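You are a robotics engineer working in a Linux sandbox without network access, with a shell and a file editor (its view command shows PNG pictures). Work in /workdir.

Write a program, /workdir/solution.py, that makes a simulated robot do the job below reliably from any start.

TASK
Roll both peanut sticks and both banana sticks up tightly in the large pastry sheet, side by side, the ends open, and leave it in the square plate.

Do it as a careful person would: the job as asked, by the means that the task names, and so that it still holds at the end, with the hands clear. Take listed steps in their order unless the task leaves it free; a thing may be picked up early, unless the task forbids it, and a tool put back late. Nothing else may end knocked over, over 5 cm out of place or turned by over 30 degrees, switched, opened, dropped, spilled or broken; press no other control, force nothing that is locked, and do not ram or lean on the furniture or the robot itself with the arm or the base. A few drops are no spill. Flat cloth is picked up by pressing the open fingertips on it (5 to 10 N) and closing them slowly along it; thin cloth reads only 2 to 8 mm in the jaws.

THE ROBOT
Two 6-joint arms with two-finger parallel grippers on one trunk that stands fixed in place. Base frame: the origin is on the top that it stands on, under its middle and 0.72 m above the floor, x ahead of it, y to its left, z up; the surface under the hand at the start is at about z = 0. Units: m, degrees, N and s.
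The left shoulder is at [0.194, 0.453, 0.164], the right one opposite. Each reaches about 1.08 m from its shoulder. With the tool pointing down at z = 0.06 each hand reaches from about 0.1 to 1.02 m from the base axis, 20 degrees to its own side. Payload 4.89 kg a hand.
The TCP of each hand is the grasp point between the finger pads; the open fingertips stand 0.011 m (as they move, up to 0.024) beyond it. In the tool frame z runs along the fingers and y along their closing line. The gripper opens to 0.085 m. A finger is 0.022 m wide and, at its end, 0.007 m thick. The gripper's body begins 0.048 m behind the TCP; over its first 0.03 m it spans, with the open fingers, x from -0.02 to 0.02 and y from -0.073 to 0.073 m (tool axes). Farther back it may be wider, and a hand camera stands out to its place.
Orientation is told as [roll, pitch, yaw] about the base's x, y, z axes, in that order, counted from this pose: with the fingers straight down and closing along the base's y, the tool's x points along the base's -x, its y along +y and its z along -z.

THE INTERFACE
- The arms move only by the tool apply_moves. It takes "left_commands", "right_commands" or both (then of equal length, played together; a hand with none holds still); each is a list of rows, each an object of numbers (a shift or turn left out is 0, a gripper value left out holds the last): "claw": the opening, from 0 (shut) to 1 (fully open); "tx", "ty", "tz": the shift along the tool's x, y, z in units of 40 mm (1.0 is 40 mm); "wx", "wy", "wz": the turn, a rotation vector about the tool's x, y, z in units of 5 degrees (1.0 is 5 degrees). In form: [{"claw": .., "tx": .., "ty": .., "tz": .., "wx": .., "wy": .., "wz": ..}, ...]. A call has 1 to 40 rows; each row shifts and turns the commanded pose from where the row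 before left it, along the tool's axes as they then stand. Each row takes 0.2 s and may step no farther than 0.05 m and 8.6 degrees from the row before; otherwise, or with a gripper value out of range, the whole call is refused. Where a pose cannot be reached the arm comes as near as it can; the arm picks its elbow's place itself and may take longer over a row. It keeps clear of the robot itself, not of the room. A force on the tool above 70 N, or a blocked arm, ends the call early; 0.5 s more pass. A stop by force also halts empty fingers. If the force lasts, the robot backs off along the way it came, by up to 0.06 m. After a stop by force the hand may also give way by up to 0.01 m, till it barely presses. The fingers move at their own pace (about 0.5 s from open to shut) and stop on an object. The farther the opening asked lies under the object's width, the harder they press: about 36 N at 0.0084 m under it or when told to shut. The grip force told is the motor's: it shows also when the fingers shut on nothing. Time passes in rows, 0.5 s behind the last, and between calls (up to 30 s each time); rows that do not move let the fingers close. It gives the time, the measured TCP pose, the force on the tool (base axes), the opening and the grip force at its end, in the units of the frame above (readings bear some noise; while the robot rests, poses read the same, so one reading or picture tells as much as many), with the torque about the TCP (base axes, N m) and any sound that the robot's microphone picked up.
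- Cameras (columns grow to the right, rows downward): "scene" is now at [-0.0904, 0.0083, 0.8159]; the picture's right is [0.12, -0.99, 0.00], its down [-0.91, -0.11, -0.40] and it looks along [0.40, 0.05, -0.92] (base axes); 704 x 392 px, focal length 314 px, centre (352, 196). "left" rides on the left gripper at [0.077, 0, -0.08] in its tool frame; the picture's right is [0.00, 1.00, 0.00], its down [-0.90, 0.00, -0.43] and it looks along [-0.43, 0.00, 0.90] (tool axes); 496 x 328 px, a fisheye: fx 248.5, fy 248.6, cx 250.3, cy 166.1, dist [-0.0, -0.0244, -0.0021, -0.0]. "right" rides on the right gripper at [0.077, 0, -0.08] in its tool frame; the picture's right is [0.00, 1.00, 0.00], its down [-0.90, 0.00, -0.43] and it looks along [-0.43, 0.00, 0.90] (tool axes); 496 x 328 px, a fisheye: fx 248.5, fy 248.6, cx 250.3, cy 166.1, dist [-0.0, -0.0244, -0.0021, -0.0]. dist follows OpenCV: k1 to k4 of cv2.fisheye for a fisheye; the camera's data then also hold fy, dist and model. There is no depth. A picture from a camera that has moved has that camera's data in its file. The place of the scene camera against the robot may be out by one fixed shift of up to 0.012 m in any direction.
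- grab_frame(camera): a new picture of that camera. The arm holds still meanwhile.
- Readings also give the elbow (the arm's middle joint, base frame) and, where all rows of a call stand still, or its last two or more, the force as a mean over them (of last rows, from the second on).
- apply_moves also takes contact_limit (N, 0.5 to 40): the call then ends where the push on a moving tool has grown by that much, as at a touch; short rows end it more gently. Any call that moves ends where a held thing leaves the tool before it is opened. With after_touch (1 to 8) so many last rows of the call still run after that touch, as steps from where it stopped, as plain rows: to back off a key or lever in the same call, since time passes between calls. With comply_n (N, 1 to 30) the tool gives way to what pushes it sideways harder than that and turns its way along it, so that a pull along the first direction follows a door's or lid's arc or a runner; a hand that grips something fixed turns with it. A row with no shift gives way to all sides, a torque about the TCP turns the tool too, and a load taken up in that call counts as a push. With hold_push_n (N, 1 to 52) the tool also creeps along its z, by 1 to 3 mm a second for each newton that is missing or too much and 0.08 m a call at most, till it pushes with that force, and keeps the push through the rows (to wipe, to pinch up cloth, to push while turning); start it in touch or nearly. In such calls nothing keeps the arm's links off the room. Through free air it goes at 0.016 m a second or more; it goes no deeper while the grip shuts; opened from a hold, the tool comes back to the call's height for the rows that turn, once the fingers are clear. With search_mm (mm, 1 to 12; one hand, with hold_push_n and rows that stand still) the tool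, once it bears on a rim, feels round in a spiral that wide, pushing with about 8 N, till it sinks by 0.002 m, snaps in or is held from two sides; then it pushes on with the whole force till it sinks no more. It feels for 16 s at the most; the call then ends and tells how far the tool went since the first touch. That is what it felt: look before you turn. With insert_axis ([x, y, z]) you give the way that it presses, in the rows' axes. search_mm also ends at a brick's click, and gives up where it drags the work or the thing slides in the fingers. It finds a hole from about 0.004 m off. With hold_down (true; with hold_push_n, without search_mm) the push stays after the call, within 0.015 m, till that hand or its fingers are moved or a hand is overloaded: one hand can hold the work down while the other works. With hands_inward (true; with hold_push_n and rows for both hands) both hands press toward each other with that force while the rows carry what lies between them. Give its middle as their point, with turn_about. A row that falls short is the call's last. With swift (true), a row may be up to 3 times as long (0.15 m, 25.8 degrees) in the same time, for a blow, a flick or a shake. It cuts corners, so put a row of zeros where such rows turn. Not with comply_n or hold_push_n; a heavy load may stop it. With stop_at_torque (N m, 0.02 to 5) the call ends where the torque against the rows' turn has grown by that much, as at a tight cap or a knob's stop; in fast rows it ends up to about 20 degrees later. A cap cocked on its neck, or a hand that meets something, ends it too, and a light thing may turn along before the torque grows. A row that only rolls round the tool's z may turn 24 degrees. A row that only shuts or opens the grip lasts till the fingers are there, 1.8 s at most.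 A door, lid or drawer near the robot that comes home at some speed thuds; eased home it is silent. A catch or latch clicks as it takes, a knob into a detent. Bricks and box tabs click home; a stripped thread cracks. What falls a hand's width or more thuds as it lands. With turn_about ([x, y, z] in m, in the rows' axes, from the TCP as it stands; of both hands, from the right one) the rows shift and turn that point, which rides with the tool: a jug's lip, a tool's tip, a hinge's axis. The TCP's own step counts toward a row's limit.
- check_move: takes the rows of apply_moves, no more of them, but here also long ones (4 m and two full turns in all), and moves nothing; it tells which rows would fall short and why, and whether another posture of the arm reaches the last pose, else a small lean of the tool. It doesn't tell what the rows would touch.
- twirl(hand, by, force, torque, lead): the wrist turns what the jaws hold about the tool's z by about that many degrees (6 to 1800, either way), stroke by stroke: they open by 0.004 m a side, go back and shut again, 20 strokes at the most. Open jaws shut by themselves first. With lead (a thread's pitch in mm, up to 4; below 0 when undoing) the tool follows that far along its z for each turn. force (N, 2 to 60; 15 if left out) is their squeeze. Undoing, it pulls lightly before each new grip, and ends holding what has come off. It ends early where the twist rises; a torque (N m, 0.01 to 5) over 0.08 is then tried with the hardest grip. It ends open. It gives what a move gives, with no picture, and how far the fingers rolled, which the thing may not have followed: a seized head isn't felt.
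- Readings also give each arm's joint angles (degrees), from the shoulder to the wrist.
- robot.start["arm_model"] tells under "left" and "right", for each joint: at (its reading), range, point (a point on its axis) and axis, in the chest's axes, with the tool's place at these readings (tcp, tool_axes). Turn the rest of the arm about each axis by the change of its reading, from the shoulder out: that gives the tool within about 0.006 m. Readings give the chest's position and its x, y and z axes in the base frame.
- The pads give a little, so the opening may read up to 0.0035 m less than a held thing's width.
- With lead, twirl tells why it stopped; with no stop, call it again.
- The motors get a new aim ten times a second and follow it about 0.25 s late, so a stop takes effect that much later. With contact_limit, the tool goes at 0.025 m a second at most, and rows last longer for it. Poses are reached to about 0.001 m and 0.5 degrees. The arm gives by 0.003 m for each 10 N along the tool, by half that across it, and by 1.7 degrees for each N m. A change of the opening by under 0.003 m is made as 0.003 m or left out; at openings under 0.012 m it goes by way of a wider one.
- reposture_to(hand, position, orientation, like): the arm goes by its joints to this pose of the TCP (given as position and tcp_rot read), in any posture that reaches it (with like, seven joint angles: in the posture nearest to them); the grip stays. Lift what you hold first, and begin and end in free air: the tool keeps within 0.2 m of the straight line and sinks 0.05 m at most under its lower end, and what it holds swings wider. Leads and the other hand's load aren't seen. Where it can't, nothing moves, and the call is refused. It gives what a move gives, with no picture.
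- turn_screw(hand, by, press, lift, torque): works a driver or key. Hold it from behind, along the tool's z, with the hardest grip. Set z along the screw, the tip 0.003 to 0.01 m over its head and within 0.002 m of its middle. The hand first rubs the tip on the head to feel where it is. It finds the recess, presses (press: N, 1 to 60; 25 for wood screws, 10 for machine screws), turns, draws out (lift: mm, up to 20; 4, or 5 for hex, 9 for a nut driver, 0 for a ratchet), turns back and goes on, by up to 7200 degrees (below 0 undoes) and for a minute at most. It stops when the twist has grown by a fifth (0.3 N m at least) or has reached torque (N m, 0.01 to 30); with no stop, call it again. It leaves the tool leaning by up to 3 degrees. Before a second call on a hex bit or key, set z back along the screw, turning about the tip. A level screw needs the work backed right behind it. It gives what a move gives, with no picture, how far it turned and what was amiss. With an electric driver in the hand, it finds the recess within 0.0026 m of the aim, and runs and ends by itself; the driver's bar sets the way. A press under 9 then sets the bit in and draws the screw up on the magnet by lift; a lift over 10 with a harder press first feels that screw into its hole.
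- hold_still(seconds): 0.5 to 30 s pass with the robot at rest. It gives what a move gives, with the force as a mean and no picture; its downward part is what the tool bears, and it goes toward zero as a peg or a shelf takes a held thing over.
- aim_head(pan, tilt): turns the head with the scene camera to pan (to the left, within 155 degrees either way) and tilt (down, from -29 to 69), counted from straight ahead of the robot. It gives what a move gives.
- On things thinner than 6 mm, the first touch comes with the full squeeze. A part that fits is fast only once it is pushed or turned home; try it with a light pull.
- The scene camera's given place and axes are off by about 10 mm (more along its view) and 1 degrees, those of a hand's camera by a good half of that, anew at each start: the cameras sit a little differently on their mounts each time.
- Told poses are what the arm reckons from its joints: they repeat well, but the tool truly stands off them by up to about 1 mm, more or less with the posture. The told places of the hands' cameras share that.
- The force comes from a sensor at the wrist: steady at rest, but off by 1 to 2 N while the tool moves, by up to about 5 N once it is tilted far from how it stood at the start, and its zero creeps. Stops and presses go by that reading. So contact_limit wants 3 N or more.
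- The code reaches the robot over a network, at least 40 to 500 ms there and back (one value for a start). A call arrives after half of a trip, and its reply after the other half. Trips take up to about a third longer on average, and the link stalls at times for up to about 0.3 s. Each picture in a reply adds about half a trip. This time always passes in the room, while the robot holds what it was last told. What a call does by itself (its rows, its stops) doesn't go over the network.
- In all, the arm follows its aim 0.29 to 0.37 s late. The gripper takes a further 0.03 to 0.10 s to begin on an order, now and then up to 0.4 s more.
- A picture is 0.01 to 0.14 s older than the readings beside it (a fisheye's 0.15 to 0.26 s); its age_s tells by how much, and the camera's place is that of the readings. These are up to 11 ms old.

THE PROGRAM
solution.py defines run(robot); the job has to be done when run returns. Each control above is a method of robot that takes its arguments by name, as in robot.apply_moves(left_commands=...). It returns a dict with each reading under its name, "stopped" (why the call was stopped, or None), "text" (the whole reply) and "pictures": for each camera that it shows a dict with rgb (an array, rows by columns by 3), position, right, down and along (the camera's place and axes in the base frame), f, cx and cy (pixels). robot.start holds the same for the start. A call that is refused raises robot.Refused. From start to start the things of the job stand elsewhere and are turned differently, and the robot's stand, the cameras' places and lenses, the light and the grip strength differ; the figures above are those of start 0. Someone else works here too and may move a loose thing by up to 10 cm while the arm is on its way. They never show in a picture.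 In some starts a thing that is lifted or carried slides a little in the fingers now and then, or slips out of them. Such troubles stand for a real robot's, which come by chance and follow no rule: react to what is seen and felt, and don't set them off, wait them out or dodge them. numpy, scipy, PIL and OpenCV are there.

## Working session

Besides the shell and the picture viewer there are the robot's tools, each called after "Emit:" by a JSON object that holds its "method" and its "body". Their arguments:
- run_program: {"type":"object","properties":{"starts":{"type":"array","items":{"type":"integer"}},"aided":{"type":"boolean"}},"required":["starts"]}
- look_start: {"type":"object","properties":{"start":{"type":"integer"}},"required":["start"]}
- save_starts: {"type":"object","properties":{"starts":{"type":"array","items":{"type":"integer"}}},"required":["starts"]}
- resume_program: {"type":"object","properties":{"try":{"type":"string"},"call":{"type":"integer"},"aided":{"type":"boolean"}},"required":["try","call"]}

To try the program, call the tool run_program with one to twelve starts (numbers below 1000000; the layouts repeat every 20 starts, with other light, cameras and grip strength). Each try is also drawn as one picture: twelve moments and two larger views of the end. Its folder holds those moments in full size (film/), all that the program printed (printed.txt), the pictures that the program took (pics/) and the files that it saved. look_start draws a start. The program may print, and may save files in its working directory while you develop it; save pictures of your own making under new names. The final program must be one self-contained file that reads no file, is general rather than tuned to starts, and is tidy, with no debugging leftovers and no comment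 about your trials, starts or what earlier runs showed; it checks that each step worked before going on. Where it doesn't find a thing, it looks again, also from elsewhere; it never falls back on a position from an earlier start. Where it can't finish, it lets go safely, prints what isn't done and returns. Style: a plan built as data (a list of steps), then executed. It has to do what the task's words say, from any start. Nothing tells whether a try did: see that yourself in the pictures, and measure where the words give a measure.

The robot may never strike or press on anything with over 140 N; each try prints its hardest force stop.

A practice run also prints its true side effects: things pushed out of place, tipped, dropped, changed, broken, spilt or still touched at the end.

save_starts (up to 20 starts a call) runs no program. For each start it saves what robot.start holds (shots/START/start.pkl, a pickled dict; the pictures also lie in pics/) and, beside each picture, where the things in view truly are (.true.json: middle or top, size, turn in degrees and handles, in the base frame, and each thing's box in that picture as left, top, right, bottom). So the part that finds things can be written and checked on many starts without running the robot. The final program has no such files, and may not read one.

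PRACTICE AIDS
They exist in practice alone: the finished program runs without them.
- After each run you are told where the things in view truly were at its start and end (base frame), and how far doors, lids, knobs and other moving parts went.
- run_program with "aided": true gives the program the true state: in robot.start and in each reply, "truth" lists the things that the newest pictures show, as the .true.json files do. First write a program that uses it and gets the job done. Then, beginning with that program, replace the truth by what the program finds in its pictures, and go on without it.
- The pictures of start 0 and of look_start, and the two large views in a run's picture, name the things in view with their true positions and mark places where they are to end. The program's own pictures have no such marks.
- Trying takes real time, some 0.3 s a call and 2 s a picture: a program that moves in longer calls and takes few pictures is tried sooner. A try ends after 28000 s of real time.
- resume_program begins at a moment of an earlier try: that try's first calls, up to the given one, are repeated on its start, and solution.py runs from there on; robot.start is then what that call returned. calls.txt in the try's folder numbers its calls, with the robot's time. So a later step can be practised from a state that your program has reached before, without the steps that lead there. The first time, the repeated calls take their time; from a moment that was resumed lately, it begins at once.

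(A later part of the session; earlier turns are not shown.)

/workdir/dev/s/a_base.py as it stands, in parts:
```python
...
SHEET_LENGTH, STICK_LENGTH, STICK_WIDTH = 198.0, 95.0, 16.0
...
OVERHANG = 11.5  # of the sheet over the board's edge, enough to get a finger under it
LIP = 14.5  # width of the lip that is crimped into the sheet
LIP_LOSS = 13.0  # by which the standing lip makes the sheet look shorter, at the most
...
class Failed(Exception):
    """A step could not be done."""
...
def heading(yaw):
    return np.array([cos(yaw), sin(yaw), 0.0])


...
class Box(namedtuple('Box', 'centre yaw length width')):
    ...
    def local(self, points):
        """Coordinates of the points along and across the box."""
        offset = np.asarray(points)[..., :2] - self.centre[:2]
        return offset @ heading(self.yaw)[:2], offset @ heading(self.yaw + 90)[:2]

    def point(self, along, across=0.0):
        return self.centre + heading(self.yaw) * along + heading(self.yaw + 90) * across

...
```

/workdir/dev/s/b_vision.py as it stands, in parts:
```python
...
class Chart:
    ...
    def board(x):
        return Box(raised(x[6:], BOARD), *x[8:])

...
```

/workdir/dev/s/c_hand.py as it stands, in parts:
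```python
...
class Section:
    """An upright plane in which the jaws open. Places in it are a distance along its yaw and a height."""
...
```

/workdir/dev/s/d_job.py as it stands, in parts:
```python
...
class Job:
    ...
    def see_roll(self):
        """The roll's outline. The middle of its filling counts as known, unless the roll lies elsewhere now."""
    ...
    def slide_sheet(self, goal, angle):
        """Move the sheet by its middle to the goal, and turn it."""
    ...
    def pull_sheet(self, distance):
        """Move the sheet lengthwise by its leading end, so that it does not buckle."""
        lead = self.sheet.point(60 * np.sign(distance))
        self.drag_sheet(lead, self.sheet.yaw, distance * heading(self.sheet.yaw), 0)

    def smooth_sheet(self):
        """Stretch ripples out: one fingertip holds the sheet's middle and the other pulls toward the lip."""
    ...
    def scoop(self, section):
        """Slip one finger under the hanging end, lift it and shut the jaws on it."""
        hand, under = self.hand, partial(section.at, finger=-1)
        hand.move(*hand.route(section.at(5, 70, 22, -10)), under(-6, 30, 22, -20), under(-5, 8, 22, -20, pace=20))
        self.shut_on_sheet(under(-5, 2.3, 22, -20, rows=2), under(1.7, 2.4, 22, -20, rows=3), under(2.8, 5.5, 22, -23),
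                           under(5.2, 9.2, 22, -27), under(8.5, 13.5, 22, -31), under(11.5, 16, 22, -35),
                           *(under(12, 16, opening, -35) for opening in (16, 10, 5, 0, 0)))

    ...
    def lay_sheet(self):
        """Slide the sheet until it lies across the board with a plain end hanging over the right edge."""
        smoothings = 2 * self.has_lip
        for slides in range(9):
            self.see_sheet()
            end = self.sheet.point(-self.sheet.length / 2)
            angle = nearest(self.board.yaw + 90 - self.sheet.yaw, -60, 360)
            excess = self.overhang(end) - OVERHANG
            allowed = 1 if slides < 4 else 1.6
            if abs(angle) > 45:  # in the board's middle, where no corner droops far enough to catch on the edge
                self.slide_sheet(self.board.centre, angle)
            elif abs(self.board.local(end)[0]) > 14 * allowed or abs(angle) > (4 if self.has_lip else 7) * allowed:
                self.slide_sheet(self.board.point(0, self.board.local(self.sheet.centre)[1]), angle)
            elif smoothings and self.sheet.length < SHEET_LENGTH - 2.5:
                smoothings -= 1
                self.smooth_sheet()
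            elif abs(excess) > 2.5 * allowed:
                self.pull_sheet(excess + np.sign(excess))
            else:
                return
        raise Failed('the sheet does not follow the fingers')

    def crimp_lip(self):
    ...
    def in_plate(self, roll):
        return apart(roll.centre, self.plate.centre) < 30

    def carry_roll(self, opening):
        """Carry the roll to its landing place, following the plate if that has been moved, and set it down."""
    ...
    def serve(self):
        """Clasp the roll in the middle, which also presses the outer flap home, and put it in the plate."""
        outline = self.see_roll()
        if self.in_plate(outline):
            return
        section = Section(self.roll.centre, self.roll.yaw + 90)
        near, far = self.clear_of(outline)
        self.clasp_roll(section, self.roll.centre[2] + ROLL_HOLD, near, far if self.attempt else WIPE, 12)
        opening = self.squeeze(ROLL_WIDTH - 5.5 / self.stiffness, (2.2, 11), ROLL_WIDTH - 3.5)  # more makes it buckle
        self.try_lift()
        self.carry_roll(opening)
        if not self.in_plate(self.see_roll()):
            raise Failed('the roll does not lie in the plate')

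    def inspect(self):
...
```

```bash
cd /workdir; sed -n '/^def ground_under/,$p' dev/s/b_vision.py; sed -n '/def drag_sheet/,/def scoop/p' dev/s_066/d_job.py; python3 dev/turns.py runs/072_* | cut -c1-260; cat dev/turns.py
```

```text
def ground_under(chart, stick):
    """The height of what a stick lies on, told from the colour around it."""
    ring = (abs(stick.outside(chart.places) - 6) < 3) & chart.visible
    shares = {FLOOR: chart.mask('tray')[ring].mean(), SHEET: chart.mask('board', 'sheet')[ring].mean(), 0.0: 0.2}
    return max(shares, key=shares.get)


def find_sticks(chart, kind, ground_at):
    """All sticks of a kind that lie wholly in view; their centres are given on the ground under them."""
    bars = []
    for patch in chart.patches(chart.mask(kind), 600, close=7, thin=7):
        if chart.seen_whole(patch):
            points = chart.places[patch]
            whole = stick_from(points)
            single = whole.width < 1.5 * STICK_WIDTH and whole.length < 1.25 * STICK_LENGTH
            bars += [whole] if single else two_sticks_from(points)
    # A part of something longer in the same colours, such as a wooden handle, is no stick.
    longer = [patch for patch in chart.patches(chart.mask('peanut', 'banana'), 600, close=9, thin=5)
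              if not chart.seen_whole(patch) or box_around(chart.places[patch], 0).length > 1.3 * STICK_LENGTH]
    sticks = []
    for bar in bars:
        if 0.82 < bar.length / STICK_LENGTH < 1.25 and 0.55 < bar.width / STICK_WIDTH < 1.5:
            ground = ground_at(bar) or ground_under(chart, bar)
            if ground or not any((bar.outside(chart.places[patch]) < 0).any() for patch in longer):
                centre = chart.view.points(chart.view.pixels(bar.centre), ground + STICK_SIGHT)
                sticks.append(bar._replace(centre=raised(centre, ground)))
    return sticks
    def drag_sheet(self, point, yaw, shift, angle):
        """Press two fingertips on the sheet at a point, and move and turn it with them."""
        hand, point = self.hand, raised(point, SHEET)
        yaw = nearest(yaw, -45 - angle / 2)
        pose = partial(tips_at, axes=pointing(yaw), opening=50)
        hand.move(*hand.route(pose(point + 45 * UP)), pose(point + 5 * UP, pace=25), pose(point - 1.7 * UP, rows=2))
        start, rows = hand.aim, max(2, abs(angle) / 24)
        hand.move(*(Aim(start.position + shift * part, turn(UP, angle * part) @ start.axes, 50, rows, 3.0)
                    for part in (1 / 3, 2 / 3, 1)), hold_push_n=6)
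        hand.move(tips_at(point + shift + 40 * UP, pointing(yaw + angle), 50, pace=20))

    def slide_sheet(self, goal, angle):
        """Move the sheet by its middle to the goal, and turn it."""
        middle, shift = self.sheet.centre, raised(goal - self.sheet.centre, 0)
        if abs(angle) > 45:  # one turn, about the point that stays in place, does both
            middle, shift = middle + shift / 2 + np.cross(UP, shift) / 2 * cos(angle / 2) / sin(angle / 2), 0 * shift
        lag = np.clip(0.2 * angle, -6.5, 6.5)  # of the sheet behind the fingers
        self.drag_sheet(middle, self.sheet.yaw + 90, shift, angle + lag)

    def pull_sheet(self, distance):
        """Move the sheet lengthwise by its leading end, so that it does not buckle."""
        lead = self.sheet.point(60 * np.sign(distance))
        self.drag_sheet(lead, self.sheet.yaw, distance * heading(self.sheet.yaw), 0)

    def slide_pile(self, shift):
        """Clasp the pile and slide it, and the sheet with it, that far across itself."""
        hand, at, z = self.hand, Section(self.pile.centre, self.pile.yaw + 90).at, SHEET + 2.5
        hand.move(*hand.route(at(0, 50, 45)))
        self.descend(at(0, z, 45), 0)
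        hand.move(at(0, z, 40), at(0, z, 36))
        opening = self.squeeze(2 * STICK_WIDTH - 0.2, (1, 7), 2 * STICK_WIDTH - 3)
        hand.move(at(shift, z, opening, pace=3.0), at(shift, z, 39, rows=2), at(shift, 60, 39, pace=16))
        self.pile = self.pile._replace(centre=self.pile.point(0, shift))

    def scoop(self, section):
072_700 e90 x-0 oh4 L206 <1mm,-264°> e-2 x-1 oh1 L203 <11mm,0°> e-2 x-1 oh2 L204 <10mm,0°> e-2 x-1 oh5 L206 <8mm,0°> e-3 x-0 oh8 L198 || e-2 x-0 oh2 L191 e-2 x-0 oh2 L192 <11mm,0°> e-3 x0 oh2 L190 <1mm,-184°> e15 x4 oh5 L190 <4mm,-18°> e0 x0 oh2 L187 <10mm,0°>
072_701 e-90 x1 oh4 L206 <1mm,-264°> e2 x1 oh4 L205 <8mm,0°> e2 x1 oh6 L206 <5mm,-0°> e2 x1 oh9 L202 <4mm,0°> e2 x1 oh10 L200 || e2 x1 oh10 L200 e2 x1 oh3 L193 e2 x1 oh4 L194 <8mm,0°> e2 x2 oh7 L190 <1mm,-188°> e31 x4 oh-2 L186 <1mm,-37°> e-0 x1 oh4 L192 <7mm,
072_702 e-90 x0 oh3 L206 <1mm,-264°> e-9 x-4 oh3 L207 <4mm,11°> e0 x-1 oh3 L206 <8mm,0°> e0 x-0 oh9 L197 <5mm,-0°> e0 x-0 oh10 L198 || e2 x1 oh-12 L178 e2 x1 oh-12 L177 <0mm,-188°> e9 x2 oh4 L186 <1mm,-10°> e-0 x-0 oh2 L184 <10mm,0°> e-0 x0 oh8 L182 <6mm,0°> e
072_703 e90 x-0 oh3 L206 <1mm,-264°> e1 x-0 oh2 L203 <10mm,0°> e1 x-0 oh9 L197 || e2 x-1 oh1 L189 e2 x-1 oh1 L190 <1mm,-188°> e3 x0 oh3 L191 <8mm,0°> e4 x0 oh5 L190 <7mm,0°> e3 x1 oh9 L189
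072_704 e-90 x0 oh4 L206 <0mm,-264°> e2 x0 oh2 L204 <10mm,-0°> e2 x0 oh4 L207 <8mm,0°> e2 x1 oh7 L199 <5mm,0°> e2 x0 oh8 L199 || e3 x1 oh5 L196 <7mm,0°> e3 x1 oh7 L196 <5mm,0°> e3 x1 oh8 L196 <3mm,0°> e3 x1 oh9 L196 e3 x1 oh7 L194 <5mm,0°> e3 x1 oh9 L193 <3mm,
072_705 e90 x0 oh3 L204 <0mm,-264°> e1 x-1 oh1 L202 <11mm,0°> e1 x-2 oh3 L204 <9mm,-0°> e2 x-2 oh7 L197 <3mm,-0°> e2 x-2 oh9 L196 || e3 x-2 oh1 L188 e2 x-2 oh1 L188 <0mm,-188°> e9 x1 oh3 L188 <1mm,-11°> e-0 x0 oh3 L188 <9mm,-0°> e1 x-1 oh9 L187
072_706 e90 x0 oh4 L206 <1mm,-264°> e3 x1 oh1 L202 <11mm,0°> e3 x2 oh7 L197 <5mm,0°> e3 x1 oh11 L197 || e4 x1 oh3 L189 e4 x2 oh3 L188 <0mm,-190°> e9 x5 oh3 L190 <3mm,-10°> e-0 x1 oh3 L190 <9mm,0°> e0 x1 oh8 L189 <4mm,-0°> e0 x1 oh9 L189
072_707 e-90 x0 oh4 L207 <1mm,-264°> e-1 x-1 oh2 L202 <10mm,0°> e-1 x-1 oh3 L204 <9mm,0°> e-1 x-1 oh6 L205 <6mm,-0°> e-0 x-2 oh7 L198 <5mm,0°> e-1 x-1 oh11 L198 || e-0 x-0 oh2 L189 e-1 x-1 oh2 L189 <0mm,-186°> e7 x2 oh3 L191 <2mm,-7°> e1 x1 oh2 L190 <10mm,-0°>
072_708 
072_711 e90 x-0 oh3 L206 <1mm,-264°> e-11 x-5 oh3 L204 <6mm,13°> e-2 x-1 oh1 L202 <11mm,0°> e-2 x-1 oh4 L196 <8mm,0°> e-3 x0 oh9 L196 || e-2 x1 oh1 L189 e-2 x1 oh1 L189 <0mm,-184°> e7 x6 oh2 L189 <4mm,-8°> e2 x3 oh1 L187 <12mm,0°> e2 x3 oh4 L187 <7mm,-0°> e2 x
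072_712 e-90 x1 oh4 L209 <1mm,-264°> e2 x2 oh3 L205 <9mm,0°> e3 x1 oh5 L207 <7mm,0°> e3 x3 oh9 L199 || e3 x2 oh4 L194 e3 x3 oh4 L194 <0mm,-189°> e7 x1 oh5 L194 <1mm,-8°> e2 x0 oh4 L194 <8mm,0°> e2 x1 oh10 L193
072_714 e-90 x1 oh1 L201 <1mm,-264°> e-0 x-0 oh2 L201 <9mm,0°> e0 x-0 oh4 L200 <8mm,0°> e-1 x0 oh11 L197 || e-0 x0 oh1 L188 e-0 x0 oh1 L188 <0mm,-186°> e4 x1 oh2 L189 <0mm,-5°> e1 x0 oh1 L189 <11mm,0°> e1 x-0 oh8 L188 <3mm,0°> e1 x1 oh10 L188
import sys,re,numpy as np
for r in sys.argv[1:]:
    try: t=open(r+'/log.txt').read()
    except: continue
    t=t[t.find('== lay the sheet'):t.find('== lay the peanut')]
    o=[]; moves=[]
    for l in t.split('\n'):
        if l.startswith('== crimp'): o.append('||')
        m=re.match(r'\[\d+\] (drag_sheet|slide_sheet|pull_sheet|smooth_sheet) .* p=\[(.*?)\] r=\[(.*?)\]',l)
        if m: moves.append((np.array(m[2].split(),float),float(m[3].split(',')[2])))
        m=re.match(r'\s+seen the (?:spread )?sheet \[B\(([-\d.]+),([-\d.]+),\d+ y([-\d.]+) [\d.]+x([\d.]+)\) B\(([-\d.]+),([-\d.]+),\d+ y([-\d.]+) ([\d.]+)x',l)
        if m:
            bx,by,byaw,bw,x,y,yaw,L=map(float,m.groups())
            a=np.radians(byaw); d=np.array([x-bx,y-by]); al=d@[np.cos(a),np.sin(a)]; ac=d@[-np.sin(a),np.cos(a)]
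            e=(yaw-byaw)%180-90
            if moves:
                sh=np.linalg.norm((moves[1][0]-moves[0][0])[:2]); an=(moves[1][1]-moves[0][1]+270)%360-270
                o.append(f'<{sh:.0f}mm,{an:.0f}°>'); moves=[]
            o.append(f'e{e:.0f} x{al:.0f} oh{-ac+L/2-bw/2:.0f} L{L:.0f}')
    print(r[5:].replace('_start','_'),' '.join(o))
```

```bash
cd /workdir; python3 dev/turns.py runs/066_* runs/053_* | cut -c1-300; echo; python3 dev/turns.py runs/072_* | sed 's/.*||//' | cut -c1-330
```

```text
066_500 e90 x-0 oh4 L207 <1mm,-264°> e-8 x6 oh12 L198 <4mm,9°> e-1 x2 oh12 L198 || e-0 x2 oh2 L187 e-0 x2 oh2 L188 <1mm,-186°> e24 x17 oh12 L185 <12mm,-29°> e-2 x1 oh10 L186
066_503 e-90 x0 oh4 L208 <0mm,-264°> e0 x1 oh15 L200 <1mm,0°> e0 x1 oh14 L200 <1mm,0°> e0 x1 oh14 L200 || e0 x1 oh10 L196 e1 x2 oh3 L189 e1 x2 oh3 L189 <0mm,-187°> e-1 x2 oh15 L188 <2mm,-0°> e-1 x3 oh14 L189
066_511 e90 x0 oh3 L206 <1mm,-264°> e1 x2 oh12 L198 || e2 x3 oh1 L188 e2 x3 oh1 L188 <2mm,-188°> e8 x8 oh10 L187 <5mm,-10°> e2 x3 oh10 L187
066_514 e90 x-1 oh2 L204 <0mm,-264°> e1 x0 oh13 L199 || e2 x-0 oh4 L189 e2 x0 oh3 L189 <1mm,-188°> e3 x5 oh13 L190
066_602 e-90 x0 oh4 L206 <1mm,-264°> e0 x0 oh11 L198 || e0 x1 oh4 L190 e1 x0 oh4 L190 <1mm,-187°> e14 x10 oh14 L188 <8mm,-17°> e-1 x1 oh11 L186
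066_606 e-90 x0 oh3 L206 <0mm,-264°> e1 x-0 oh12 L196 || e2 x-0 oh5 L190 e2 x-0 oh5 L190 <1mm,-188°> e26 x21 oh2 L180 <20mm,-30°> e0 x-1 oh10 L182
066_612 e90 x1 oh5 L210 <1mm,-264°> e4 x1 oh12 L198 || e5 x1 oh2 L190 e5 x1 oh3 L191 <0mm,-191°> e12 x10 oh10 L176 <7mm,-14°> e-0 x2 oh11 L177
066_615 e90 x-0 oh3 L205 <0mm,-264°> e4 x0 oh12 L197 || e4 x-0 oh3 L189 e4 x-0 oh3 L189 <1mm,-190°> e17 x2 oh12 L188 <1mm,-20°> e1 x-0 oh12 L189
066_616 e-90 x0 oh4 L208 <2mm,-264°> e-6 x-4 oh12 L197 <4mm,8°> e-1 x-0 oh12 L197 || e0 x0 oh3 L188 e0 x0 oh3 L188 <0mm,-187°> e17 x15 oh10 L184 <12mm,-21°> e-1 x2 oh11 L184
066_617 e90 x-0 oh3 L204 <1mm,-264°> e-4 x-4 oh10 L196 || e-4 x-4 oh3 L188 e-4 x-4 oh3 L188 <0mm,-182°> e2 x1 oh12 L187
066_618 e-90 x-1 oh2 L204 <0mm,-264°> e4 x-1 oh10 L197 || e4 x-1 oh1 L188 e4 x-1 oh1 L188 <1mm,-190°> e14 x6 oh13 L187 <5mm,-17°> e2 x2 oh12 L187
066_619 e-90 x-0 oh1 L202 <1mm,-264°> e1 x-1 oh10 L197 || e1 x-1 oh1 L188 e1 x-1 oh1 L188 <0mm,-188°> e6 x4 oh11 L188 <4mm,-7°> e-0 x-0 oh11 L188
053_500 e90 x-0 oh4 L208 <0mm,-264°> e4 x2 oh13 L199 || e4 x2 oh3 L191 e4 x2 oh3 L191 <0mm,-190°> e16 x7 oh14 L189 <6mm,-19°> e1 x-0 oh12 L188
053_501 e90 x0 oh4 L207 <0mm,-264°> e3 x-0 oh12 L199 || e3 x-0 oh3 L190 e4 x-0 oh3 L190 <0mm,-190°> e10 x2 oh14 L190 <3mm,-12°> e-0 x0 oh12 L190
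053_503 e-90 x0 oh4 L208 <0mm,-264°> e-0 x2 oh14 L200 <1mm,0°> e-0 x2 oh14 L199 || e-0 x3 oh8 L194 e0 x3 oh9 L194 <0mm,-187°> e12 x2 oh17 L194 <4mm,-15°> e1 x1 oh14 L193
053_504 e-90 x1 oh1 L202 <1mm,-264°> e-6 x-0 oh12 L197 || e-6 x0 oh2 L187 e-5 x0 oh2 L187 <1mm,-181°> e14 x8 oh14 L186 <7mm,-17°> e0 x1 oh11 L186
053_505 e90 x-0 oh3 L205 <1mm,-264°> e2 x-0 oh13 L196 || e2 x-0 oh3 L188 e2 x-0 oh3 L188 <0mm,-188°> e2 x4 oh13 L188
053_507 e-90 x-0 oh4 L206 <0mm,-264°> e4 x1 oh12 L197 || e4 x1 oh4 L189 e4 x1 oh5 L190 <0mm,-190°> e14 x6 oh13 L187 <4mm,-17°> e1 x2 oh12 L187
053_508 e90 x0 oh3 L206 <1mm,-263°> e-17 x3 oh10 L198 <3mm,20°> e-0 x1 oh11 L198 || e0 x1 oh1 L189 e0 x1 oh1 L189 <0mm,-186°> e29 x2 oh12 L190 <1mm,-35°> e2 x-2 oh9 L189
053_509 e-90 x-1 oh3 L206 <1mm,-264°> e1 x2 oh11 L198 || e1 x1 oh3 L189 e2 x2 oh2 L190 <0mm,-187°> e1 x0 oh9 L189
053_510 e-90 x-0 oh3 L204 <1mm,-264°> e5 x0 oh12 L196 || e5 x-0 oh3 L188 e5 x-0 oh3 L187 <0mm,-191°> e9 x8 oh10 L185 <6mm,-10°> e6 x6 oh11 L185 <4mm,-6°> e0 x2 oh11 L185
053_511 e90 x-0 oh3 L206 <1mm,-264°> e1 x1 oh12 L198 || e2 x1 oh3 L189 e2 x2 oh4 L190 <1mm,-187°> e1 x1 oh11 L190
053_513 e90 x1 oh2 L202 <0mm,-264°> e5 x2 oh13 L198 || e5 x1 oh4 L189 e5 x1 oh5 L190 <1mm,-191°> e3 x3 oh13 L190
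053_514 e90 x-0 oh2 L203 <0mm,-264°> e-13 x3 oh12 L198 <2mm,15°> e-2 x2 oh12 L198 || e-1 x2 oh3 L188 e-2 x2 oh3 L188 <1mm,-185°> e24 x6 oh12 L193 <4mm,-28°> e1 x0 oh11 L194

 e-2 x-0 oh2 L191 e-2 x-0 oh2 L192 <11mm,0°> e-3 x0 oh2 L190 <1mm,-184°> e15 x4 oh5 L190 <4mm,-18°> e0 x0 oh2 L187 <10mm,0°> e0 x1 oh4 L187 <7mm,0°> e1 x0 oh6 L187 <6mm,0°> e0 x1 oh8 L187
 e2 x1 oh10 L200 e2 x1 oh3 L193 e2 x1 oh4 L194 <8mm,0°> e2 x2 oh7 L190 <1mm,-188°> e31 x4 oh-2 L186 <1mm,-37°> e-0 x1 oh4 L192 <7mm,0°> e-1 x2 oh9 L191
 e2 x1 oh-12 L178 e2 x1 oh-12 L177 <0mm,-188°> e9 x2 oh4 L186 <1mm,-10°> e-0 x-0 oh2 L184 <10mm,0°> e-0 x0 oh8 L182 <6mm,0°> e0 x1 oh3 L183 <8mm,0°> e0 x1 oh9 L183
 e2 x-1 oh1 L189 e2 x-1 oh1 L190 <1mm,-188°> e3 x0 oh3 L191 <8mm,0°> e4 x0 oh5 L190 <7mm,0°> e3 x1 oh9 L189
 e3 x1 oh5 L196 <7mm,0°> e3 x1 oh7 L196 <5mm,0°> e3 x1 oh8 L196 <3mm,0°> e3 x1 oh9 L196 e3 x1 oh7 L194 <5mm,0°> e3 x1 oh9 L193 <3mm,0°> e3 x2 oh10 L194 e3 x1 oh10 L194
 e3 x-2 oh1 L188 e2 x-2 oh1 L188 <0mm,-188°> e9 x1 oh3 L188 <1mm,-11°> e-0 x0 oh3 L188 <9mm,-0°> e1 x-1 oh9 L187
 e4 x1 oh3 L189 e4 x2 oh3 L188 <0mm,-190°> e9 x5 oh3 L190 <3mm,-10°> e-0 x1 oh3 L190 <9mm,0°> e0 x1 oh8 L189 <4mm,-0°> e0 x1 oh9 L189
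 e-0 x-0 oh2 L189 e-1 x-1 oh2 L189 <0mm,-186°> e7 x2 oh3 L191 <2mm,-7°> e1 x1 oh2 L190 <10mm,-0°> e0 x2 oh7 L190 <4mm,0°> e0 x2 oh9 L190
072_708 
 e-2 x1 oh1 L189 e-2 x1 oh1 L189 <0mm,-184°> e7 x6 oh2 L189 <4mm,-8°> e2 x3 oh1 L187 <12mm,0°> e2 x3 oh4 L187 <7mm,-0°> e2 x3 oh5 L186 <6mm,0°> e2 x3 oh8 L186
 e3 x2 oh4 L194 e3 x3 oh4 L194 <0mm,-189°> e7 x1 oh5 L194 <1mm,-8°> e2 x0 oh4 L194 <8mm,0°> e2 x1 oh10 L193
 e-0 x0 oh1 L188 e-0 x0 oh1 L188 <0mm,-186°> e4 x1 oh2 L189 <0mm,-5°> e1 x0 oh1 L189 <11mm,0°> e1 x-0 oh8 L188 <3mm,0°> e1 x1 oh10 L188
```

```bash
cd /workdir; python3 - <<'E'
p='dev/s/d_job.py'; s=open(p).read()
old=s[s.index("            allowed = 1 if slides < 4 else 1.6"):s.index("        raise Failed('the sheet does not follow the fingers')")]
new='''            allowed = 1 if slides < 4 else 1.6
            if abs(angle) > 135:  # in the board's middle, where no corner droops far enough to catch on the edge
                self.slide_sheet(self.board.centre, angle)
            elif abs(self.board.local(end)[0]) > 14 * allowed or abs(angle) > (4 if self.has_lip else 7) * allowed:
                length = min(self.sheet.length, SHEET_LENGTH)
                self.slide_sheet(self.board.point(0, (length - self.board.width) / 2 - OVERHANG), angle)
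            elif smoothings and self.sheet.length < SHEET_LENGTH - 2.5:
                smoothings -= 1
                self.smooth_sheet()
            elif not -2.5 < excess < 3.5 * allowed:
                self.pull_sheet(excess + SHEET_LAG * np.sign(excess))
            else:
                return
'''
s=s.replace(old,new)
s=s.replace('''        hand, under = self.hand, partial(section.at, finger=-1)
''','''        deeper = Section(section.origin + min(1.5 * self.attempt, 3) * heading(section.yaw), section.yaw)
        hand, under = self.hand, partial(deeper.at, finger=-1)
''')
s=s.replace('''        """Slip one finger under the hanging end, lift it and shut the jaws on it."""''','''        """Slip one finger under the hanging end, farther at each attempt, lift the end and shut the jaws on it."""''')
s=s.replace('''        self.carry_roll(opening)
        if not self.in_plate(self.see_roll()):
            raise Failed('the roll does not lie in the plate')
''','''        taken_from = self.roll
        self.carry_roll(opening)
        try:
            outline = self.see_roll()
        except Failed:
            self.roll = taken_from  # it may have slipped out on the way, so the next look is back there
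            raise
        if not self.in_plate(outline):
            raise Failed('the roll does not lie in the plate')
''')
open(p,'w').write(s)
p='dev/s/a_base.py'; s=open(p).read()
s=s.replace("LIP = 14.5 ","SHEET_LAG = 3.0  # by which the sheet stays behind fingertips that drag it\nLIP = 14.5 ")
open(p,'w').write(s)
E
dev/b.sh; rm -rf dev/s_078; cp -r dev/s dev/s_078
```

```text
1316 ../../solution.py
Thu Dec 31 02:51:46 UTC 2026
```

Emit:
{"method": "run_program", "body": {"starts": [900,901,904,908,909,910,913,915,916,917,918,919]}}

```text
start 900: the program ran to its end; ended at 240 s after 173 calls; force stops 0; side effects: none; picture: runs/078_start900/film.png
truly, at the start (base frame, m): plate top [0.43, -0.151, 0.004], turned 90.0 degrees; large pastry sheet middle [0.181, 0.062, 0.008], its own corners [[0.075, 0.112, 0.008], [0.091, -0.012, 0.008], [0.287, 0.012, 0.008], [0.272, 0.136, 0.008]], 100% lying open; peanut stick middle [0.193, 0.344, 0.012], turned 0.0 degrees; peanut stick middle [0.193, 0.303, 0.012], turned 0.0 degrees; banana stick middle [0.193, 0.262, 0.012], turned 0.0 degrees; banana stick middle [0.193, 0.221, 0.012], turned 0.0 degrees; wide bowl middle [0.412, 0.073, 0.041], turned 90.0 degrees; pastry wrapper middle [0.412, 0.064, 0.01], its own corners [[0.441, 0.054, 0.012], [0.425, 0.09, 0.008], [0.386, 0.077, 0.006], [0.403, 0.034, 0.01]], 100% lying open; pastry wrapper middle [0.419, 0.066, 0.01], its own corners [[0.455, 0.062, 0.014], [0.427, 0.097, 0.006], [0.385, 0.071, 0.006], [0.407, 0.034, 0.01]], 100% lying open; pastry wrapper middle [0.416, 0.053, 0.009], its own corners [[0.444, 0.036, 0.015], [0.437, 0.075, 0.008], [0.389, 0.069, 0.005], [0.393, 0.031, 0.01]], 100% lying open; pastry wrapper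 middle [0.433, 0.06, 0.011], its own corners [[0.46, 0.041, 0.022], [0.446, 0.085, 0.009], [0.405, 0.077, 0.008], [0.416, 0.039, 0.01]], 100% lying open; pastry wrapper middle [0.425, 0.049, 0.008], its own corners [[0.449, 0.033, 0.019], [0.451, 0.071, 0.006], [0.395, 0.065, 0.005], [0.404, 0.028, 0.01]], 100% lying open; pastry wrapper middle [0.414, 0.044, 0.006], its own corners [[0.435, 0.035, 0.007], [0.416, 0.072, 0.004], [0.392, 0.052, 0.004], [0.411, 0.019, 0.019]], 100% lying open; pastry wrapper middle [0.43, 0.066, 0.009], its own corners [[0.464, 0.048, 0.023], [0.443, 0.091, 0.008], [0.398, 0.084, 0.006], [0.412, 0.042, 0.008]], 100% lying open; pastry wrapper middle [0.434, 0.073, 0.008], its own corners [[0.467, 0.057, 0.022], [0.449, 0.096, 0.011], [0.402, 0.088, 0.006], [0.414, 0.049, 0.008]], 100% lying open; pastry wrapper middle [0.431, 0.077, 0.007], its own corners [[0.466, 0.066, 0.02], [0.445, 0.106, 0.012], [0.395, 0.085, 0.005], [0.413, 0.05, 0.008]], 100% lying open
truly, at the end (base frame, m): plate top [0.429, -0.151, 0.004], turned 90.0 degrees; large pastry sheet middle [0.426, -0.152, 0.024], its own corners [[0.452, -0.209, 0.035], [0.37, -0.122, 0.036], [0.401, -0.09, 0.022], [0.482, -0.183, 0.02]], 25% lying open; peanut stick middle [0.429, -0.147, 0.013], turned -46.0 degrees; peanut stick middle [0.416, -0.158, 0.013], turned -46.0 degrees; banana stick middle [0.429, -0.148, 0.029], turned -46.0 degrees; banana stick middle [0.416, -0.158, 0.029], turned -46.0 degrees; square plate middle [0.43, -0.151, 0.018], turned 90.0 degrees; peanut roll middle [0.464, -0.115, 0.009], turned 123.0 degrees; peanut roll middle [0.471, -0.104, 0.009], turned 123.0 degrees; peanut roll middle [0.48, -0.097, 0.009], turned 123.0 degrees; peanut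 roll middle [0.488, -0.091, 0.011], turned 126.0 degrees; wide bowl middle [0.412, 0.073, 0.041], turned 90.0 degrees; pastry wrapper middle [0.43, 0.066, 0.009], its own corners [[0.464, 0.048, 0.023], [0.443, 0.091, 0.008], [0.398, 0.084, 0.006], [0.412, 0.042, 0.008]], 100% lying open; pastry wrapper middle [0.434, 0.073, 0.008], its own corners [[0.467, 0.057, 0.022], [0.449, 0.096, 0.011], [0.402, 0.088, 0.006], [0.414, 0.049, 0.008]], 100% lying open; pastry wrapper middle [0.431, 0.077, 0.007], its own corners [[0.466, 0.066, 0.02], [0.445, 0.106, 0.012], [0.395, 0.085, 0.005], [0.413, 0.05, 0.008]], 100% lying open; pastry wrapper middle [0.448, 0.088, 0.01], its own corners [[0.467, 0.068, 0.02], [0.458, 0.111, 0.027], [0.431, 0.107, 0.004], [0.431, 0.062, 0.004]], 93% lying open
The roll lies in the plate.

start 901: the program ran to its end; ended at 260 s after 141 calls; force stops 0; side effects: none; picture: runs/078_start901/film.png
truly, at the start (base frame, m): plate top [0.48, -0.151, 0.004], turned 90.0 degrees; large pastry sheet middle [0.267, 0.051, 0.008], its own corners [[0.166, 0.111, 0.008], [0.17, -0.014, 0.008], [0.368, -0.009, 0.008], [0.364, 0.116, 0.008]], 100% lying open; peanut stick middle [0.243, 0.344, 0.012], turned 0.0 degrees; peanut stick middle [0.243, 0.303, 0.012], turned 0.0 degrees; banana stick middle [0.243, 0.262, 0.012], turned 0.0 degrees; banana stick middle [0.243, 0.221, 0.012], turned 0.0 degrees; wide bowl middle [0.462, 0.073, 0.041], turned 90.0 degrees; pastry wrapper middle [0.483, 0.06, 0.011], its own corners [[0.51, 0.041, 0.022], [0.496, 0.085, 0.009], [0.455, 0.077, 0.008], [0.466, 0.039, 0.01]], 100% lying open; pastry wrapper middle [0.466, 0.053, 0.009], its own corners [[0.494, 0.036, 0.015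], [0.487, 0.075, 0.008], [0.439, 0.069, 0.005], [0.443, 0.031, 0.01]], 100% lying open; pastry wrapper middle [0.462, 0.064, 0.01], its own corners [[0.491, 0.054, 0.012], [0.475, 0.09, 0.008], [0.436, 0.077, 0.006], [0.453, 0.034, 0.01]], 100% lying open; pastry wrapper middle [0.469, 0.066, 0.01], its own corners [[0.505, 0.062, 0.014], [0.477, 0.097, 0.006], [0.435, 0.071, 0.006], [0.457, 0.034, 0.01]], 100% lying open; pastry wrapper middle [0.475, 0.049, 0.008], its own corners [[0.499, 0.033, 0.019], [0.501, 0.071, 0.006], [0.445, 0.065, 0.005], [0.454, 0.028, 0.01]], 100% lying open; pastry wrapper middle [0.48, 0.066, 0.009], its own corners [[0.514, 0.048, 0.023], [0.493, 0.091, 0.008], [0.448, 0.084, 0.006], [0.462, 0.042, 0.008]], 100% lying open; pastry wrapper middle [0.464, 0.044, 0.006], its own corners [[0.485, 0.035, 0.007], [0.466, 0.072, 0.004], [0.442, 0.052, 0.004], [0.461, 0.019, 0.019]], 100% lying open; pastry wrapper middle [0.462, 0.068, 0.009], its own corners [[0.487, 0.051, 0.011], [0.484, 0.094, 0.006], [0.439, 0.082, 0.006], [0.437, 0.043, 0.006]], 100% lying open; pastry wrapper middle [0.484, 0.073, 0.008], its own corners [[0.517, 0.057, 0.022], [0.499, 0.096, 0.011], [0.452, 0.088, 0.006], [0.464, 0.049, 0.008]], 100% lying open
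truly, at the end (base frame, m): plate top [0.48, -0.151, 0.004], turned 90.0 degrees; large pastry sheet middle [0.264, 0.04, 0.012], its own corners [[0.3, 0.113, 0.012], [0.235, 0.064, 0.025], [0.195, -0.037, 0.008], [0.32, -0.046, 0.008]], 69% lying open; peanut stick middle [0.263, 0.051, 0.017], turned -3.0 degrees; peanut stick middle [0.262, 0.035, 0.017], turned -3.0 degrees; banana stick middle [0.263, 0.05, 0.033], turned -3.0 degrees; banana stick middle [0.262, 0.034, 0.033], turned -3.0 degrees; rolling board middle [0.267, 0.05, 0.004], turned -89.0 degrees; wide bowl middle [0.462, 0.073, 0.041], turned 90.0 degrees; pastry wrapper middle [0.462, 0.064, 0.01], its own corners [[0.491, 0.054, 0.012], [0.475, 0.09, 0.008], [0.436, 0.077, 0.006], [0.453, 0.034, 0.01]], 100% lying open; pastry wrapper middle [0.469, 0.066, 0.01], its own corners [[0.505, 0.062, 0.014], [0.477, 0.097, 0.006], [0.435, 0.071, 0.006], [0.457, 0.034, 0.01]], 100% lying open; pastry wrapper middle [0.475, 0.049, 0.008], its own corners [[0.499, 0.033, 0.019], [0.501, 0.071, 0.006], [0.445, 0.065, 0.005], [0.454, 0.028, 0.01]], 100% lying open; pastry wrapper middle [0.48, 0.066, 0.009], its own corners [[0.514, 0.048, 0.023], [0.493, 0.091, 0.008], [0.448, 0.084, 0.006], [0.462, 0.042, 0.008]], 100% lying open; pastry wrapper middle [0.483, 0.06, 0.011], its own corners [[0.51, 0.041, 0.022], [0.496, 0.085, 0.009], [0.455, 0.077, 0.008], [0.466, 0.039, 0.01]], 100% lying open; pastry wrapper middle [0.481, 0.077, 0.007], its own corners [[0.516, 0.066, 0.02], [0.495, 0.106, 0.012], [0.445, 0.085, 0.005], [0.463, 0.05, 0.008]], 100% lying open; pastry wrapper middle [0.484, 0.073, 0.008], its own corners [[0.517, 0.057, 0.022], [0.499, 0.096, 0.011], [0.452, 0.088, 0.006], [0.464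, 0.049, 0.008]], 100% lying open; pastry wrapper middle [0.498, 0.088, 0.01], its own corners [[0.517, 0.068, 0.02], [0.508, 0.111, 0.027], [0.481, 0.107, 0.004], [0.481, 0.062, 0.004]], 93% lying open
Could not wind the inner flap round the sticks: the jaws did not get the sheet.
Could not wind the inner flap round the sticks: the jaws did not get the sheet.
Could not wind the inner flap round the sticks: the inner flap does not lie over the sticks.
solution.py:899: RuntimeWarning: invalid value encountered in arccos
  last = np.degrees(np.arccos((z - top) / radius))
Could not wind the inner flap round the sticks: NaN is not a number from -37.5 to 37.5.
Could not wind the inner flap round the sticks: the inner flap does not lie over the sticks.
Not done: wind the inner flap round the sticks; wind the outer flap round them; close the roll on both sides; tighten the roll; find room in the plate; put the roll in the plate; leave the roll tightly closed.

start 904: the program ran to its end; ended at 228 s after 166 calls; force stops 0; side effects: none; picture: runs/078_start904/film.png
truly, at the start (base frame, m): plate top [0.43, -0.151, 0.004], turned 90.0 degrees; large pastry sheet middle [0.199, 0.058, 0.008], its own corners [[0.101, 0.122, 0.008], [0.099, -0.003, 0.008], [0.297, -0.006, 0.008], [0.299, 0.119, 0.008]], 100% lying open; peanut stick middle [0.187, 0.328, 0.012], turned 0.0 degrees; peanut stick middle [0.186, 0.287, 0.012], turned 0.0 degrees; banana stick middle [0.186, 0.246, 0.012], turned 0.0 degrees; banana stick middle [0.186, 0.205, 0.012], turned 0.0 degrees; wide bowl middle [0.412, 0.073, 0.041], turned 90.0 degrees; pastry wrapper middle [0.433, 0.06, 0.011], its own corners [[0.46, 0.041, 0.022], [0.446, 0.085, 0.009], [0.405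, 0.077, 0.008], [0.416, 0.039, 0.01]], 100% lying open; pastry wrapper middle [0.425, 0.049, 0.008], its own corners [[0.449, 0.033, 0.019], [0.451, 0.071, 0.006], [0.395, 0.065, 0.005], [0.404, 0.028, 0.01]], 100% lying open; pastry wrapper middle [0.43, 0.066, 0.009], its own corners [[0.464, 0.048, 0.023], [0.443, 0.091, 0.008], [0.398, 0.084, 0.006], [0.412, 0.042, 0.008]], 100% lying open; pastry wrapper middle [0.416, 0.053, 0.009], its own corners [[0.444, 0.036, 0.015], [0.437, 0.075, 0.008], [0.389, 0.069, 0.005], [0.393, 0.031, 0.01]], 100% lying open; pastry wrapper middle [0.419, 0.066, 0.01], its own corners [[0.455, 0.062, 0.014], [0.427, 0.097, 0.006], [0.385, 0.071, 0.006], [0.407, 0.034, 0.01]], 100% lying open; pastry wrapper middle [0.434, 0.073, 0.008], its own corners [[0.467, 0.057, 0.022], [0.449, 0.096, 0.011], [0.402, 0.088, 0.006], [0.414, 0.049, 0.008]], 100% lying open; pastry wrapper middle [0.448, 0.088, 0.01], its own corners [[0.467, 0.068, 0.02], [0.458, 0.111, 0.027], [0.431, 0.107, 0.004], [0.431, 0.062, 0.004]], 93% lying open; pastry wrapper middle [0.412, 0.064, 0.01], its own corners [[0.441, 0.054, 0.012], [0.425, 0.09, 0.008], [0.386, 0.077, 0.006], [0.403, 0.034, 0.01]], 100% lying open; pastry wrapper middle [0.414, 0.044, 0.006], its own corners [[0.435, 0.035, 0.007], [0.416, 0.072, 0.004], [0.392, 0.052, 0.004], [0.411, 0.019, 0.019]], 100% lying open
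truly, at the end (base frame, m): plate top [0.43, -0.151, 0.004], turned 90.0 degrees; large pastry sheet middle [0.424, -0.155, 0.026], its own corners [[0.451, -0.214, 0.028], [0.369, -0.127, 0.026], [0.4, -0.093, 0.024], [0.485, -0.184, 0.025]], 25% lying open; peanut stick middle [0.43, -0.149, 0.013], turned -46.0 degrees; peanut stick middle [0.419, -0.161, 0.013], turned -46.0 degrees; square plate middle [0.43, -0.151, 0.018], turned 90.0 degrees; peanut roll middle [0.464, -0.115, 0.009], turned 123.0 degrees; peanut roll middle [0.471, -0.104, 0.009], turned 123.0 degrees; peanut roll middle [0.48, -0.097, 0.009], turned 123.0 degrees; peanut roll middle [0.488, -0.091, 0.011], turned 126.0 degrees; wide bowl middle [0.412, 0.073, 0.041], turned 90.0 degrees; pastry wrapper middle [0.412, 0.064, 0.01], its own corners [[0.441, 0.054, 0.012], [0.425, 0.09, 0.008], [0.386, 0.077, 0.006], [0.403, 0.034, 0.01]], 100% lying open; pastry wrapper middle [0.419, 0.066, 0.01], its own corners [[0.455, 0.062, 0.014], [0.427, 0.097, 0.006], [0.385, 0.071, 0.006], [0.407, 0.034, 0.01]], 100% lying open; pastry wrapper middle [0.433, 0.06, 0.011], its own corners [[0.46, 0.041, 0.022], [0.446, 0.085, 0.009], [0.405, 0.077, 0.008], [0.416, 0.039, 0.01]], 100% lying open; pastry wrapper middle [0.43, 0.066, 0.009], its own corners [[0.464, 0.048, 0.023], [0.443, 0.091, 0.008], [0.398, 0.084, 0.006], [0.412, 0.042, 0.008]], 100% lying open; pastry wrapper middle [0.434, 0.073, 0.008], its own corners [[0.467, 0.057, 0.022], [0.449, 0.096, 0.011], [0.402, 0.088, 0.006], [0.414, 0.049, 0.008]], 100% lying open; pastry wrapper middle [0.431, 0.077, 0.007], its own corners [[0.466, 0.066, 0.02], [0.445, 0.106, 0.012], [0.395, 0.085, 0.005], [0.413, 0.05, 0.008]], 100% lying open
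The roll lies in the plate.

start 908: the program ran to its end; ended at 246 s after 174 calls; force stops 0; side effects: none; picture: runs/078_start908/film.png
truly, at the start (base frame, m): plate top [0.48, -0.151, 0.004], turned 90.0 degrees; large pastry sheet middle [0.246, 0.064, 0.008], its own corners [[0.151, 0.132, 0.008], [0.143, 0.007, 0.008], [0.341, -0.005, 0.008], [0.348, 0.12, 0.008]], 100% lying open; peanut stick middle [0.243, 0.344, 0.012], turned 0.0 degrees; peanut stick middle [0.243, 0.303, 0.012], turned 0.0 degrees; banana stick middle [0.243, 0.262, 0.012], turned 0.0 degrees; banana stick middle [0.243, 0.221, 0.012], turned 0.0 degrees; wide bowl middle [0.462, 0.073, 0.041], turned 90.0 degrees; pastry wrapper middle [0.462, 0.065, 0.01], its own corners [[0.491, 0.054, 0.012], [0.475, 0.09, 0.008], [0.436, 0.078, 0.006], [0.453, 0.034, 0.01]], 100% lying open; pastry wrapper middle [0.469, 0.066, 0.01], its own corners [[0.505, 0.062, 0.014], [0.477, 0.097, 0.006], [0.435, 0.071, 0.006], [0.457, 0.034, 0.01]], 100% lying open; pastry wrapper middle [0.483, 0.06, 0.011], its own corners [[0.51, 0.041, 0.022], [0.496, 0.085, 0.009], [0.455, 0.077, 0.008], [0.466, 0.039, 0.01]], 100% lying open; pastry wrapper middle [0.462, 0.068, 0.009], its own corners [[0.487, 0.051, 0.011], [0.484, 0.094, 0.006], [0.439, 0.082, 0.006], [0.437, 0.043, 0.006]], 100% lying open; pastry wrapper middle [0.498, 0.088, 0.01], its own corners [[0.517, 0.068, 0.02], [0.508, 0.111, 0.027], [0.481, 0.107, 0.004], [0.481, 0.063, 0.004]], 93% lying open; pastry wrapper middle [0.48, 0.066, 0.009], its own corners [[0.514, 0.048, 0.023], [0.493, 0.091, 0.008], [0.448, 0.084, 0.006], [0.462, 0.043, 0.008]], 100% lying open; pastry wrapper middle [0.484,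 0.073, 0.008], its own corners [[0.517, 0.058, 0.022], [0.499, 0.097, 0.011], [0.452, 0.088, 0.006], [0.464, 0.049, 0.008]], 100% lying open; pastry wrapper middle [0.466, 0.053, 0.009], its own corners [[0.494, 0.036, 0.015], [0.487, 0.075, 0.008], [0.439, 0.069, 0.005], [0.443, 0.031, 0.01]], 100% lying open; pastry wrapper middle [0.481, 0.077, 0.007], its own corners [[0.516, 0.067, 0.02], [0.495, 0.107, 0.012], [0.445, 0.086, 0.005], [0.463, 0.05, 0.008]], 100% lying open
truly, at the end (base frame, m): large pastry sheet middle [0.475, -0.15, 0.024], its own corners [[0.498, -0.207, 0.035], [0.42, -0.116, 0.036], [0.45, -0.089, 0.021], [0.533, -0.182, 0.021]], 25% lying open; peanut stick middle [0.476, -0.145, 0.013], turned -46.0 degrees; peanut stick middle [0.465, -0.157, 0.013], turned -46.0 degrees; square plate middle [0.48, -0.151, 0.018], turned 90.0 degrees; peanut roll middle [0.514, -0.114, 0.009], turned 123.0 degrees; peanut roll middle [0.521, -0.104, 0.009], turned 123.0 degrees; peanut roll middle [0.53, -0.097, 0.009], turned 123.0 degrees; peanut roll middle [0.538, -0.091, 0.011], turned 126.0 degrees; pastry wrapper middle [0.475, 0.049, 0.008], its own corners [[0.499, 0.034, 0.019], [0.501, 0.071, 0.006], [0.445, 0.065, 0.005], [0.454, 0.028, 0.01]], 100% lying open; wide bowl middle [0.462, 0.073, 0.041], turned 90.0 degrees; pastry wrapper middle [0.462, 0.065, 0.01], its own corners [[0.491, 0.054, 0.012], [0.475, 0.09, 0.008], [0.436, 0.078, 0.006], [0.453, 0.034, 0.01]], 100% lying open; pastry wrapper middle [0.469, 0.066, 0.01], its own corners [[0.505, 0.062, 0.014], [0.477, 0.097, 0.006], [0.435, 0.071, 0.006], [0.457, 0.034, 0.01]], 100% lying open; pastry wrapper middle [0.483, 0.06, 0.011], its own corners [[0.51, 0.041, 0.022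], [0.496, 0.085, 0.009], [0.455, 0.077, 0.008], [0.466, 0.039, 0.01]], 100% lying open; pastry wrapper middle [0.48, 0.066, 0.009], its own corners [[0.514, 0.048, 0.023], [0.493, 0.091, 0.008], [0.448, 0.084, 0.006], [0.462, 0.043, 0.008]], 100% lying open; pastry wrapper middle [0.484, 0.073, 0.008], its own corners [[0.517, 0.058, 0.022], [0.499, 0.097, 0.011], [0.452, 0.088, 0.006], [0.464, 0.049, 0.008]], 100% lying open; pastry wrapper middle [0.481, 0.077, 0.007], its own corners [[0.516, 0.067, 0.02], [0.495, 0.107, 0.012], [0.445, 0.086, 0.005], [0.463, 0.05, 0.008]], 100% lying open
The roll lies in the plate.

start 909: the program ran to its end; ended at 195 s after 142 calls; force stops 0; side effects: none; picture: runs/078_start909/film.png
truly, at the start (base frame, m): plate top [0.48, -0.201, 0.004], turned 90.0 degrees; large pastry sheet middle [0.235, -0.003, 0.008], its own corners [[0.135, 0.058, 0.008], [0.136, -0.067, 0.008], [0.334, -0.065, 0.008], [0.333, 0.06, 0.008]], 100% lying open; peanut stick middle [0.237, 0.283, 0.012], turned 4.0 degrees; peanut stick middle [0.24, 0.243, 0.012], turned 4.0 degrees; banana stick middle [0.243, 0.202, 0.012], turned 4.0 degrees; banana stick middle [0.246, 0.161, 0.012], turned 4.0 degrees; wide bowl middle [0.462, 0.023, 0.041], turned 90.0 degrees; peanut roll middle [0.538, -0.141, 0.011], turned 126.0 degrees; pastry wrapper middle [0.483, 0.01, 0.011], its own corners [[0.51, -0.009, 0.022], [0.496, 0.035, 0.009], [0.455, 0.027, 0.008], [0.466, -0.011, 0.01]], 100% lying open; peanut roll middle [0.53, -0.147, 0.009], turned 123.0 degrees; pastry wrapper middle [0.475, -0.001, 0.008], its own corners [[0.499, -0.017, 0.019], [0.501, 0.021, 0.006], [0.445, 0.015, 0.005], [0.454, -0.022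, 0.01]], 100% lying open; pastry wrapper middle [0.48, 0.016, 0.009], its own corners [[0.514, -0.002, 0.023], [0.493, 0.041, 0.008], [0.448, 0.034, 0.006], [0.462, -0.008, 0.008]], 100% lying open; pastry wrapper middle [0.498, 0.038, 0.01], its own corners [[0.517, 0.018, 0.02], [0.508, 0.061, 0.027], [0.481, 0.057, 0.004], [0.481, 0.012, 0.004]], 93% lying open; peanut roll middle [0.521, -0.154, 0.009], turned 123.0 degrees; peanut roll middle [0.619, 0.031, 0.009], turned 106.0 degrees; pastry wrapper middle [0.484, 0.023, 0.008], its own corners [[0.517, 0.007, 0.022], [0.499, 0.046, 0.011], [0.452, 0.038, 0.006], [0.464, -0.001, 0.008]], 100% lying open
truly, at the end (base frame, m): plate top [0.48, -0.201, 0.004], turned 90.0 degrees; large pastry sheet middle [0.234, 0.015, 0.018], its own corners [[0.292, 0.074, 0.026], [0.171, 0.073, 0.022], [0.175, 0.033, 0.009], [0.293, 0.034, 0.009]], 53% lying open; banana stick middle [0.235, 0.052, 0.018], turned -2.0 degrees; rolling board middle [0.235, -0.003, 0.004], turned -90.0 degrees; wide bowl middle [0.462, 0.023, 0.041], turned 90.0 degrees; pastry wrapper middle [0.469, 0.016, 0.01], its own corners [[0.505, 0.012, 0.014], [0.477, 0.047, 0.006], [0.435, 0.021, 0.006], [0.457, -0.016, 0.01]], 100% lying open; filling tray middle [0.242, 0.222, 0.006], turned -86.0 degrees; pastry wrapper middle [0.48, 0.016, 0.009], its own corners [[0.514, -0.002, 0.023], [0.493, 0.041, 0.008], [0.448, 0.034, 0.006], [0.462, -0.008, 0.008]], 100% lying open; pastry wrapper middle [0.483, 0.01, 0.011], its own corners [[0.51, -0.009, 0.022], [0.496, 0.035, 0.009], [0.455, 0.027, 0.008], [0.466, -0.011, 0.01]], 100% lying open; pastry wrapper middle [0.481, 0.027, 0.007], its own corners [[0.516, 0.016, 0.02], [0.495, 0.056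, 0.012], [0.445, 0.035, 0.005], [0.463, 0.0, 0.008]], 100% lying open; pastry wrapper middle [0.484, 0.023, 0.008], its own corners [[0.517, 0.007, 0.022], [0.499, 0.046, 0.011], [0.452, 0.038, 0.006], [0.464, -0.001, 0.008]], 100% lying open; pastry wrapper middle [0.498, 0.038, 0.01], its own corners [[0.517, 0.018, 0.02], [0.508, 0.061, 0.027], [0.481, 0.057, 0.004], [0.481, 0.012, 0.004]], 93% lying open; ribbed bowl middle [0.47, 0.179, 0.041], turned 90.0 degrees; square plate middle [0.48, -0.201, 0.018], turned 90.0 degrees; peanut roll middle [0.514, -0.165, 0.009], turned 123.0 degrees; peanut roll middle [0.521, -0.154, 0.009], turned 123.0 degrees
Could not wind the outer flap round them: the outer flap does not lie round the roll.
Could not wind the outer flap round them: a stick has left the pile.
Could not wind the outer flap round them: a stick has left the pile.
Could not wind the outer flap round them: a stick has left the pile.
Not done: wind the outer flap round them; close the roll on both sides; tighten the roll; find room in the plate; put the roll in the plate; leave the roll tightly closed.

start 910: the program ran to its end; ended at 259 s after 189 calls; force stops 0; side effects: none; picture: runs/078_start910/film.png
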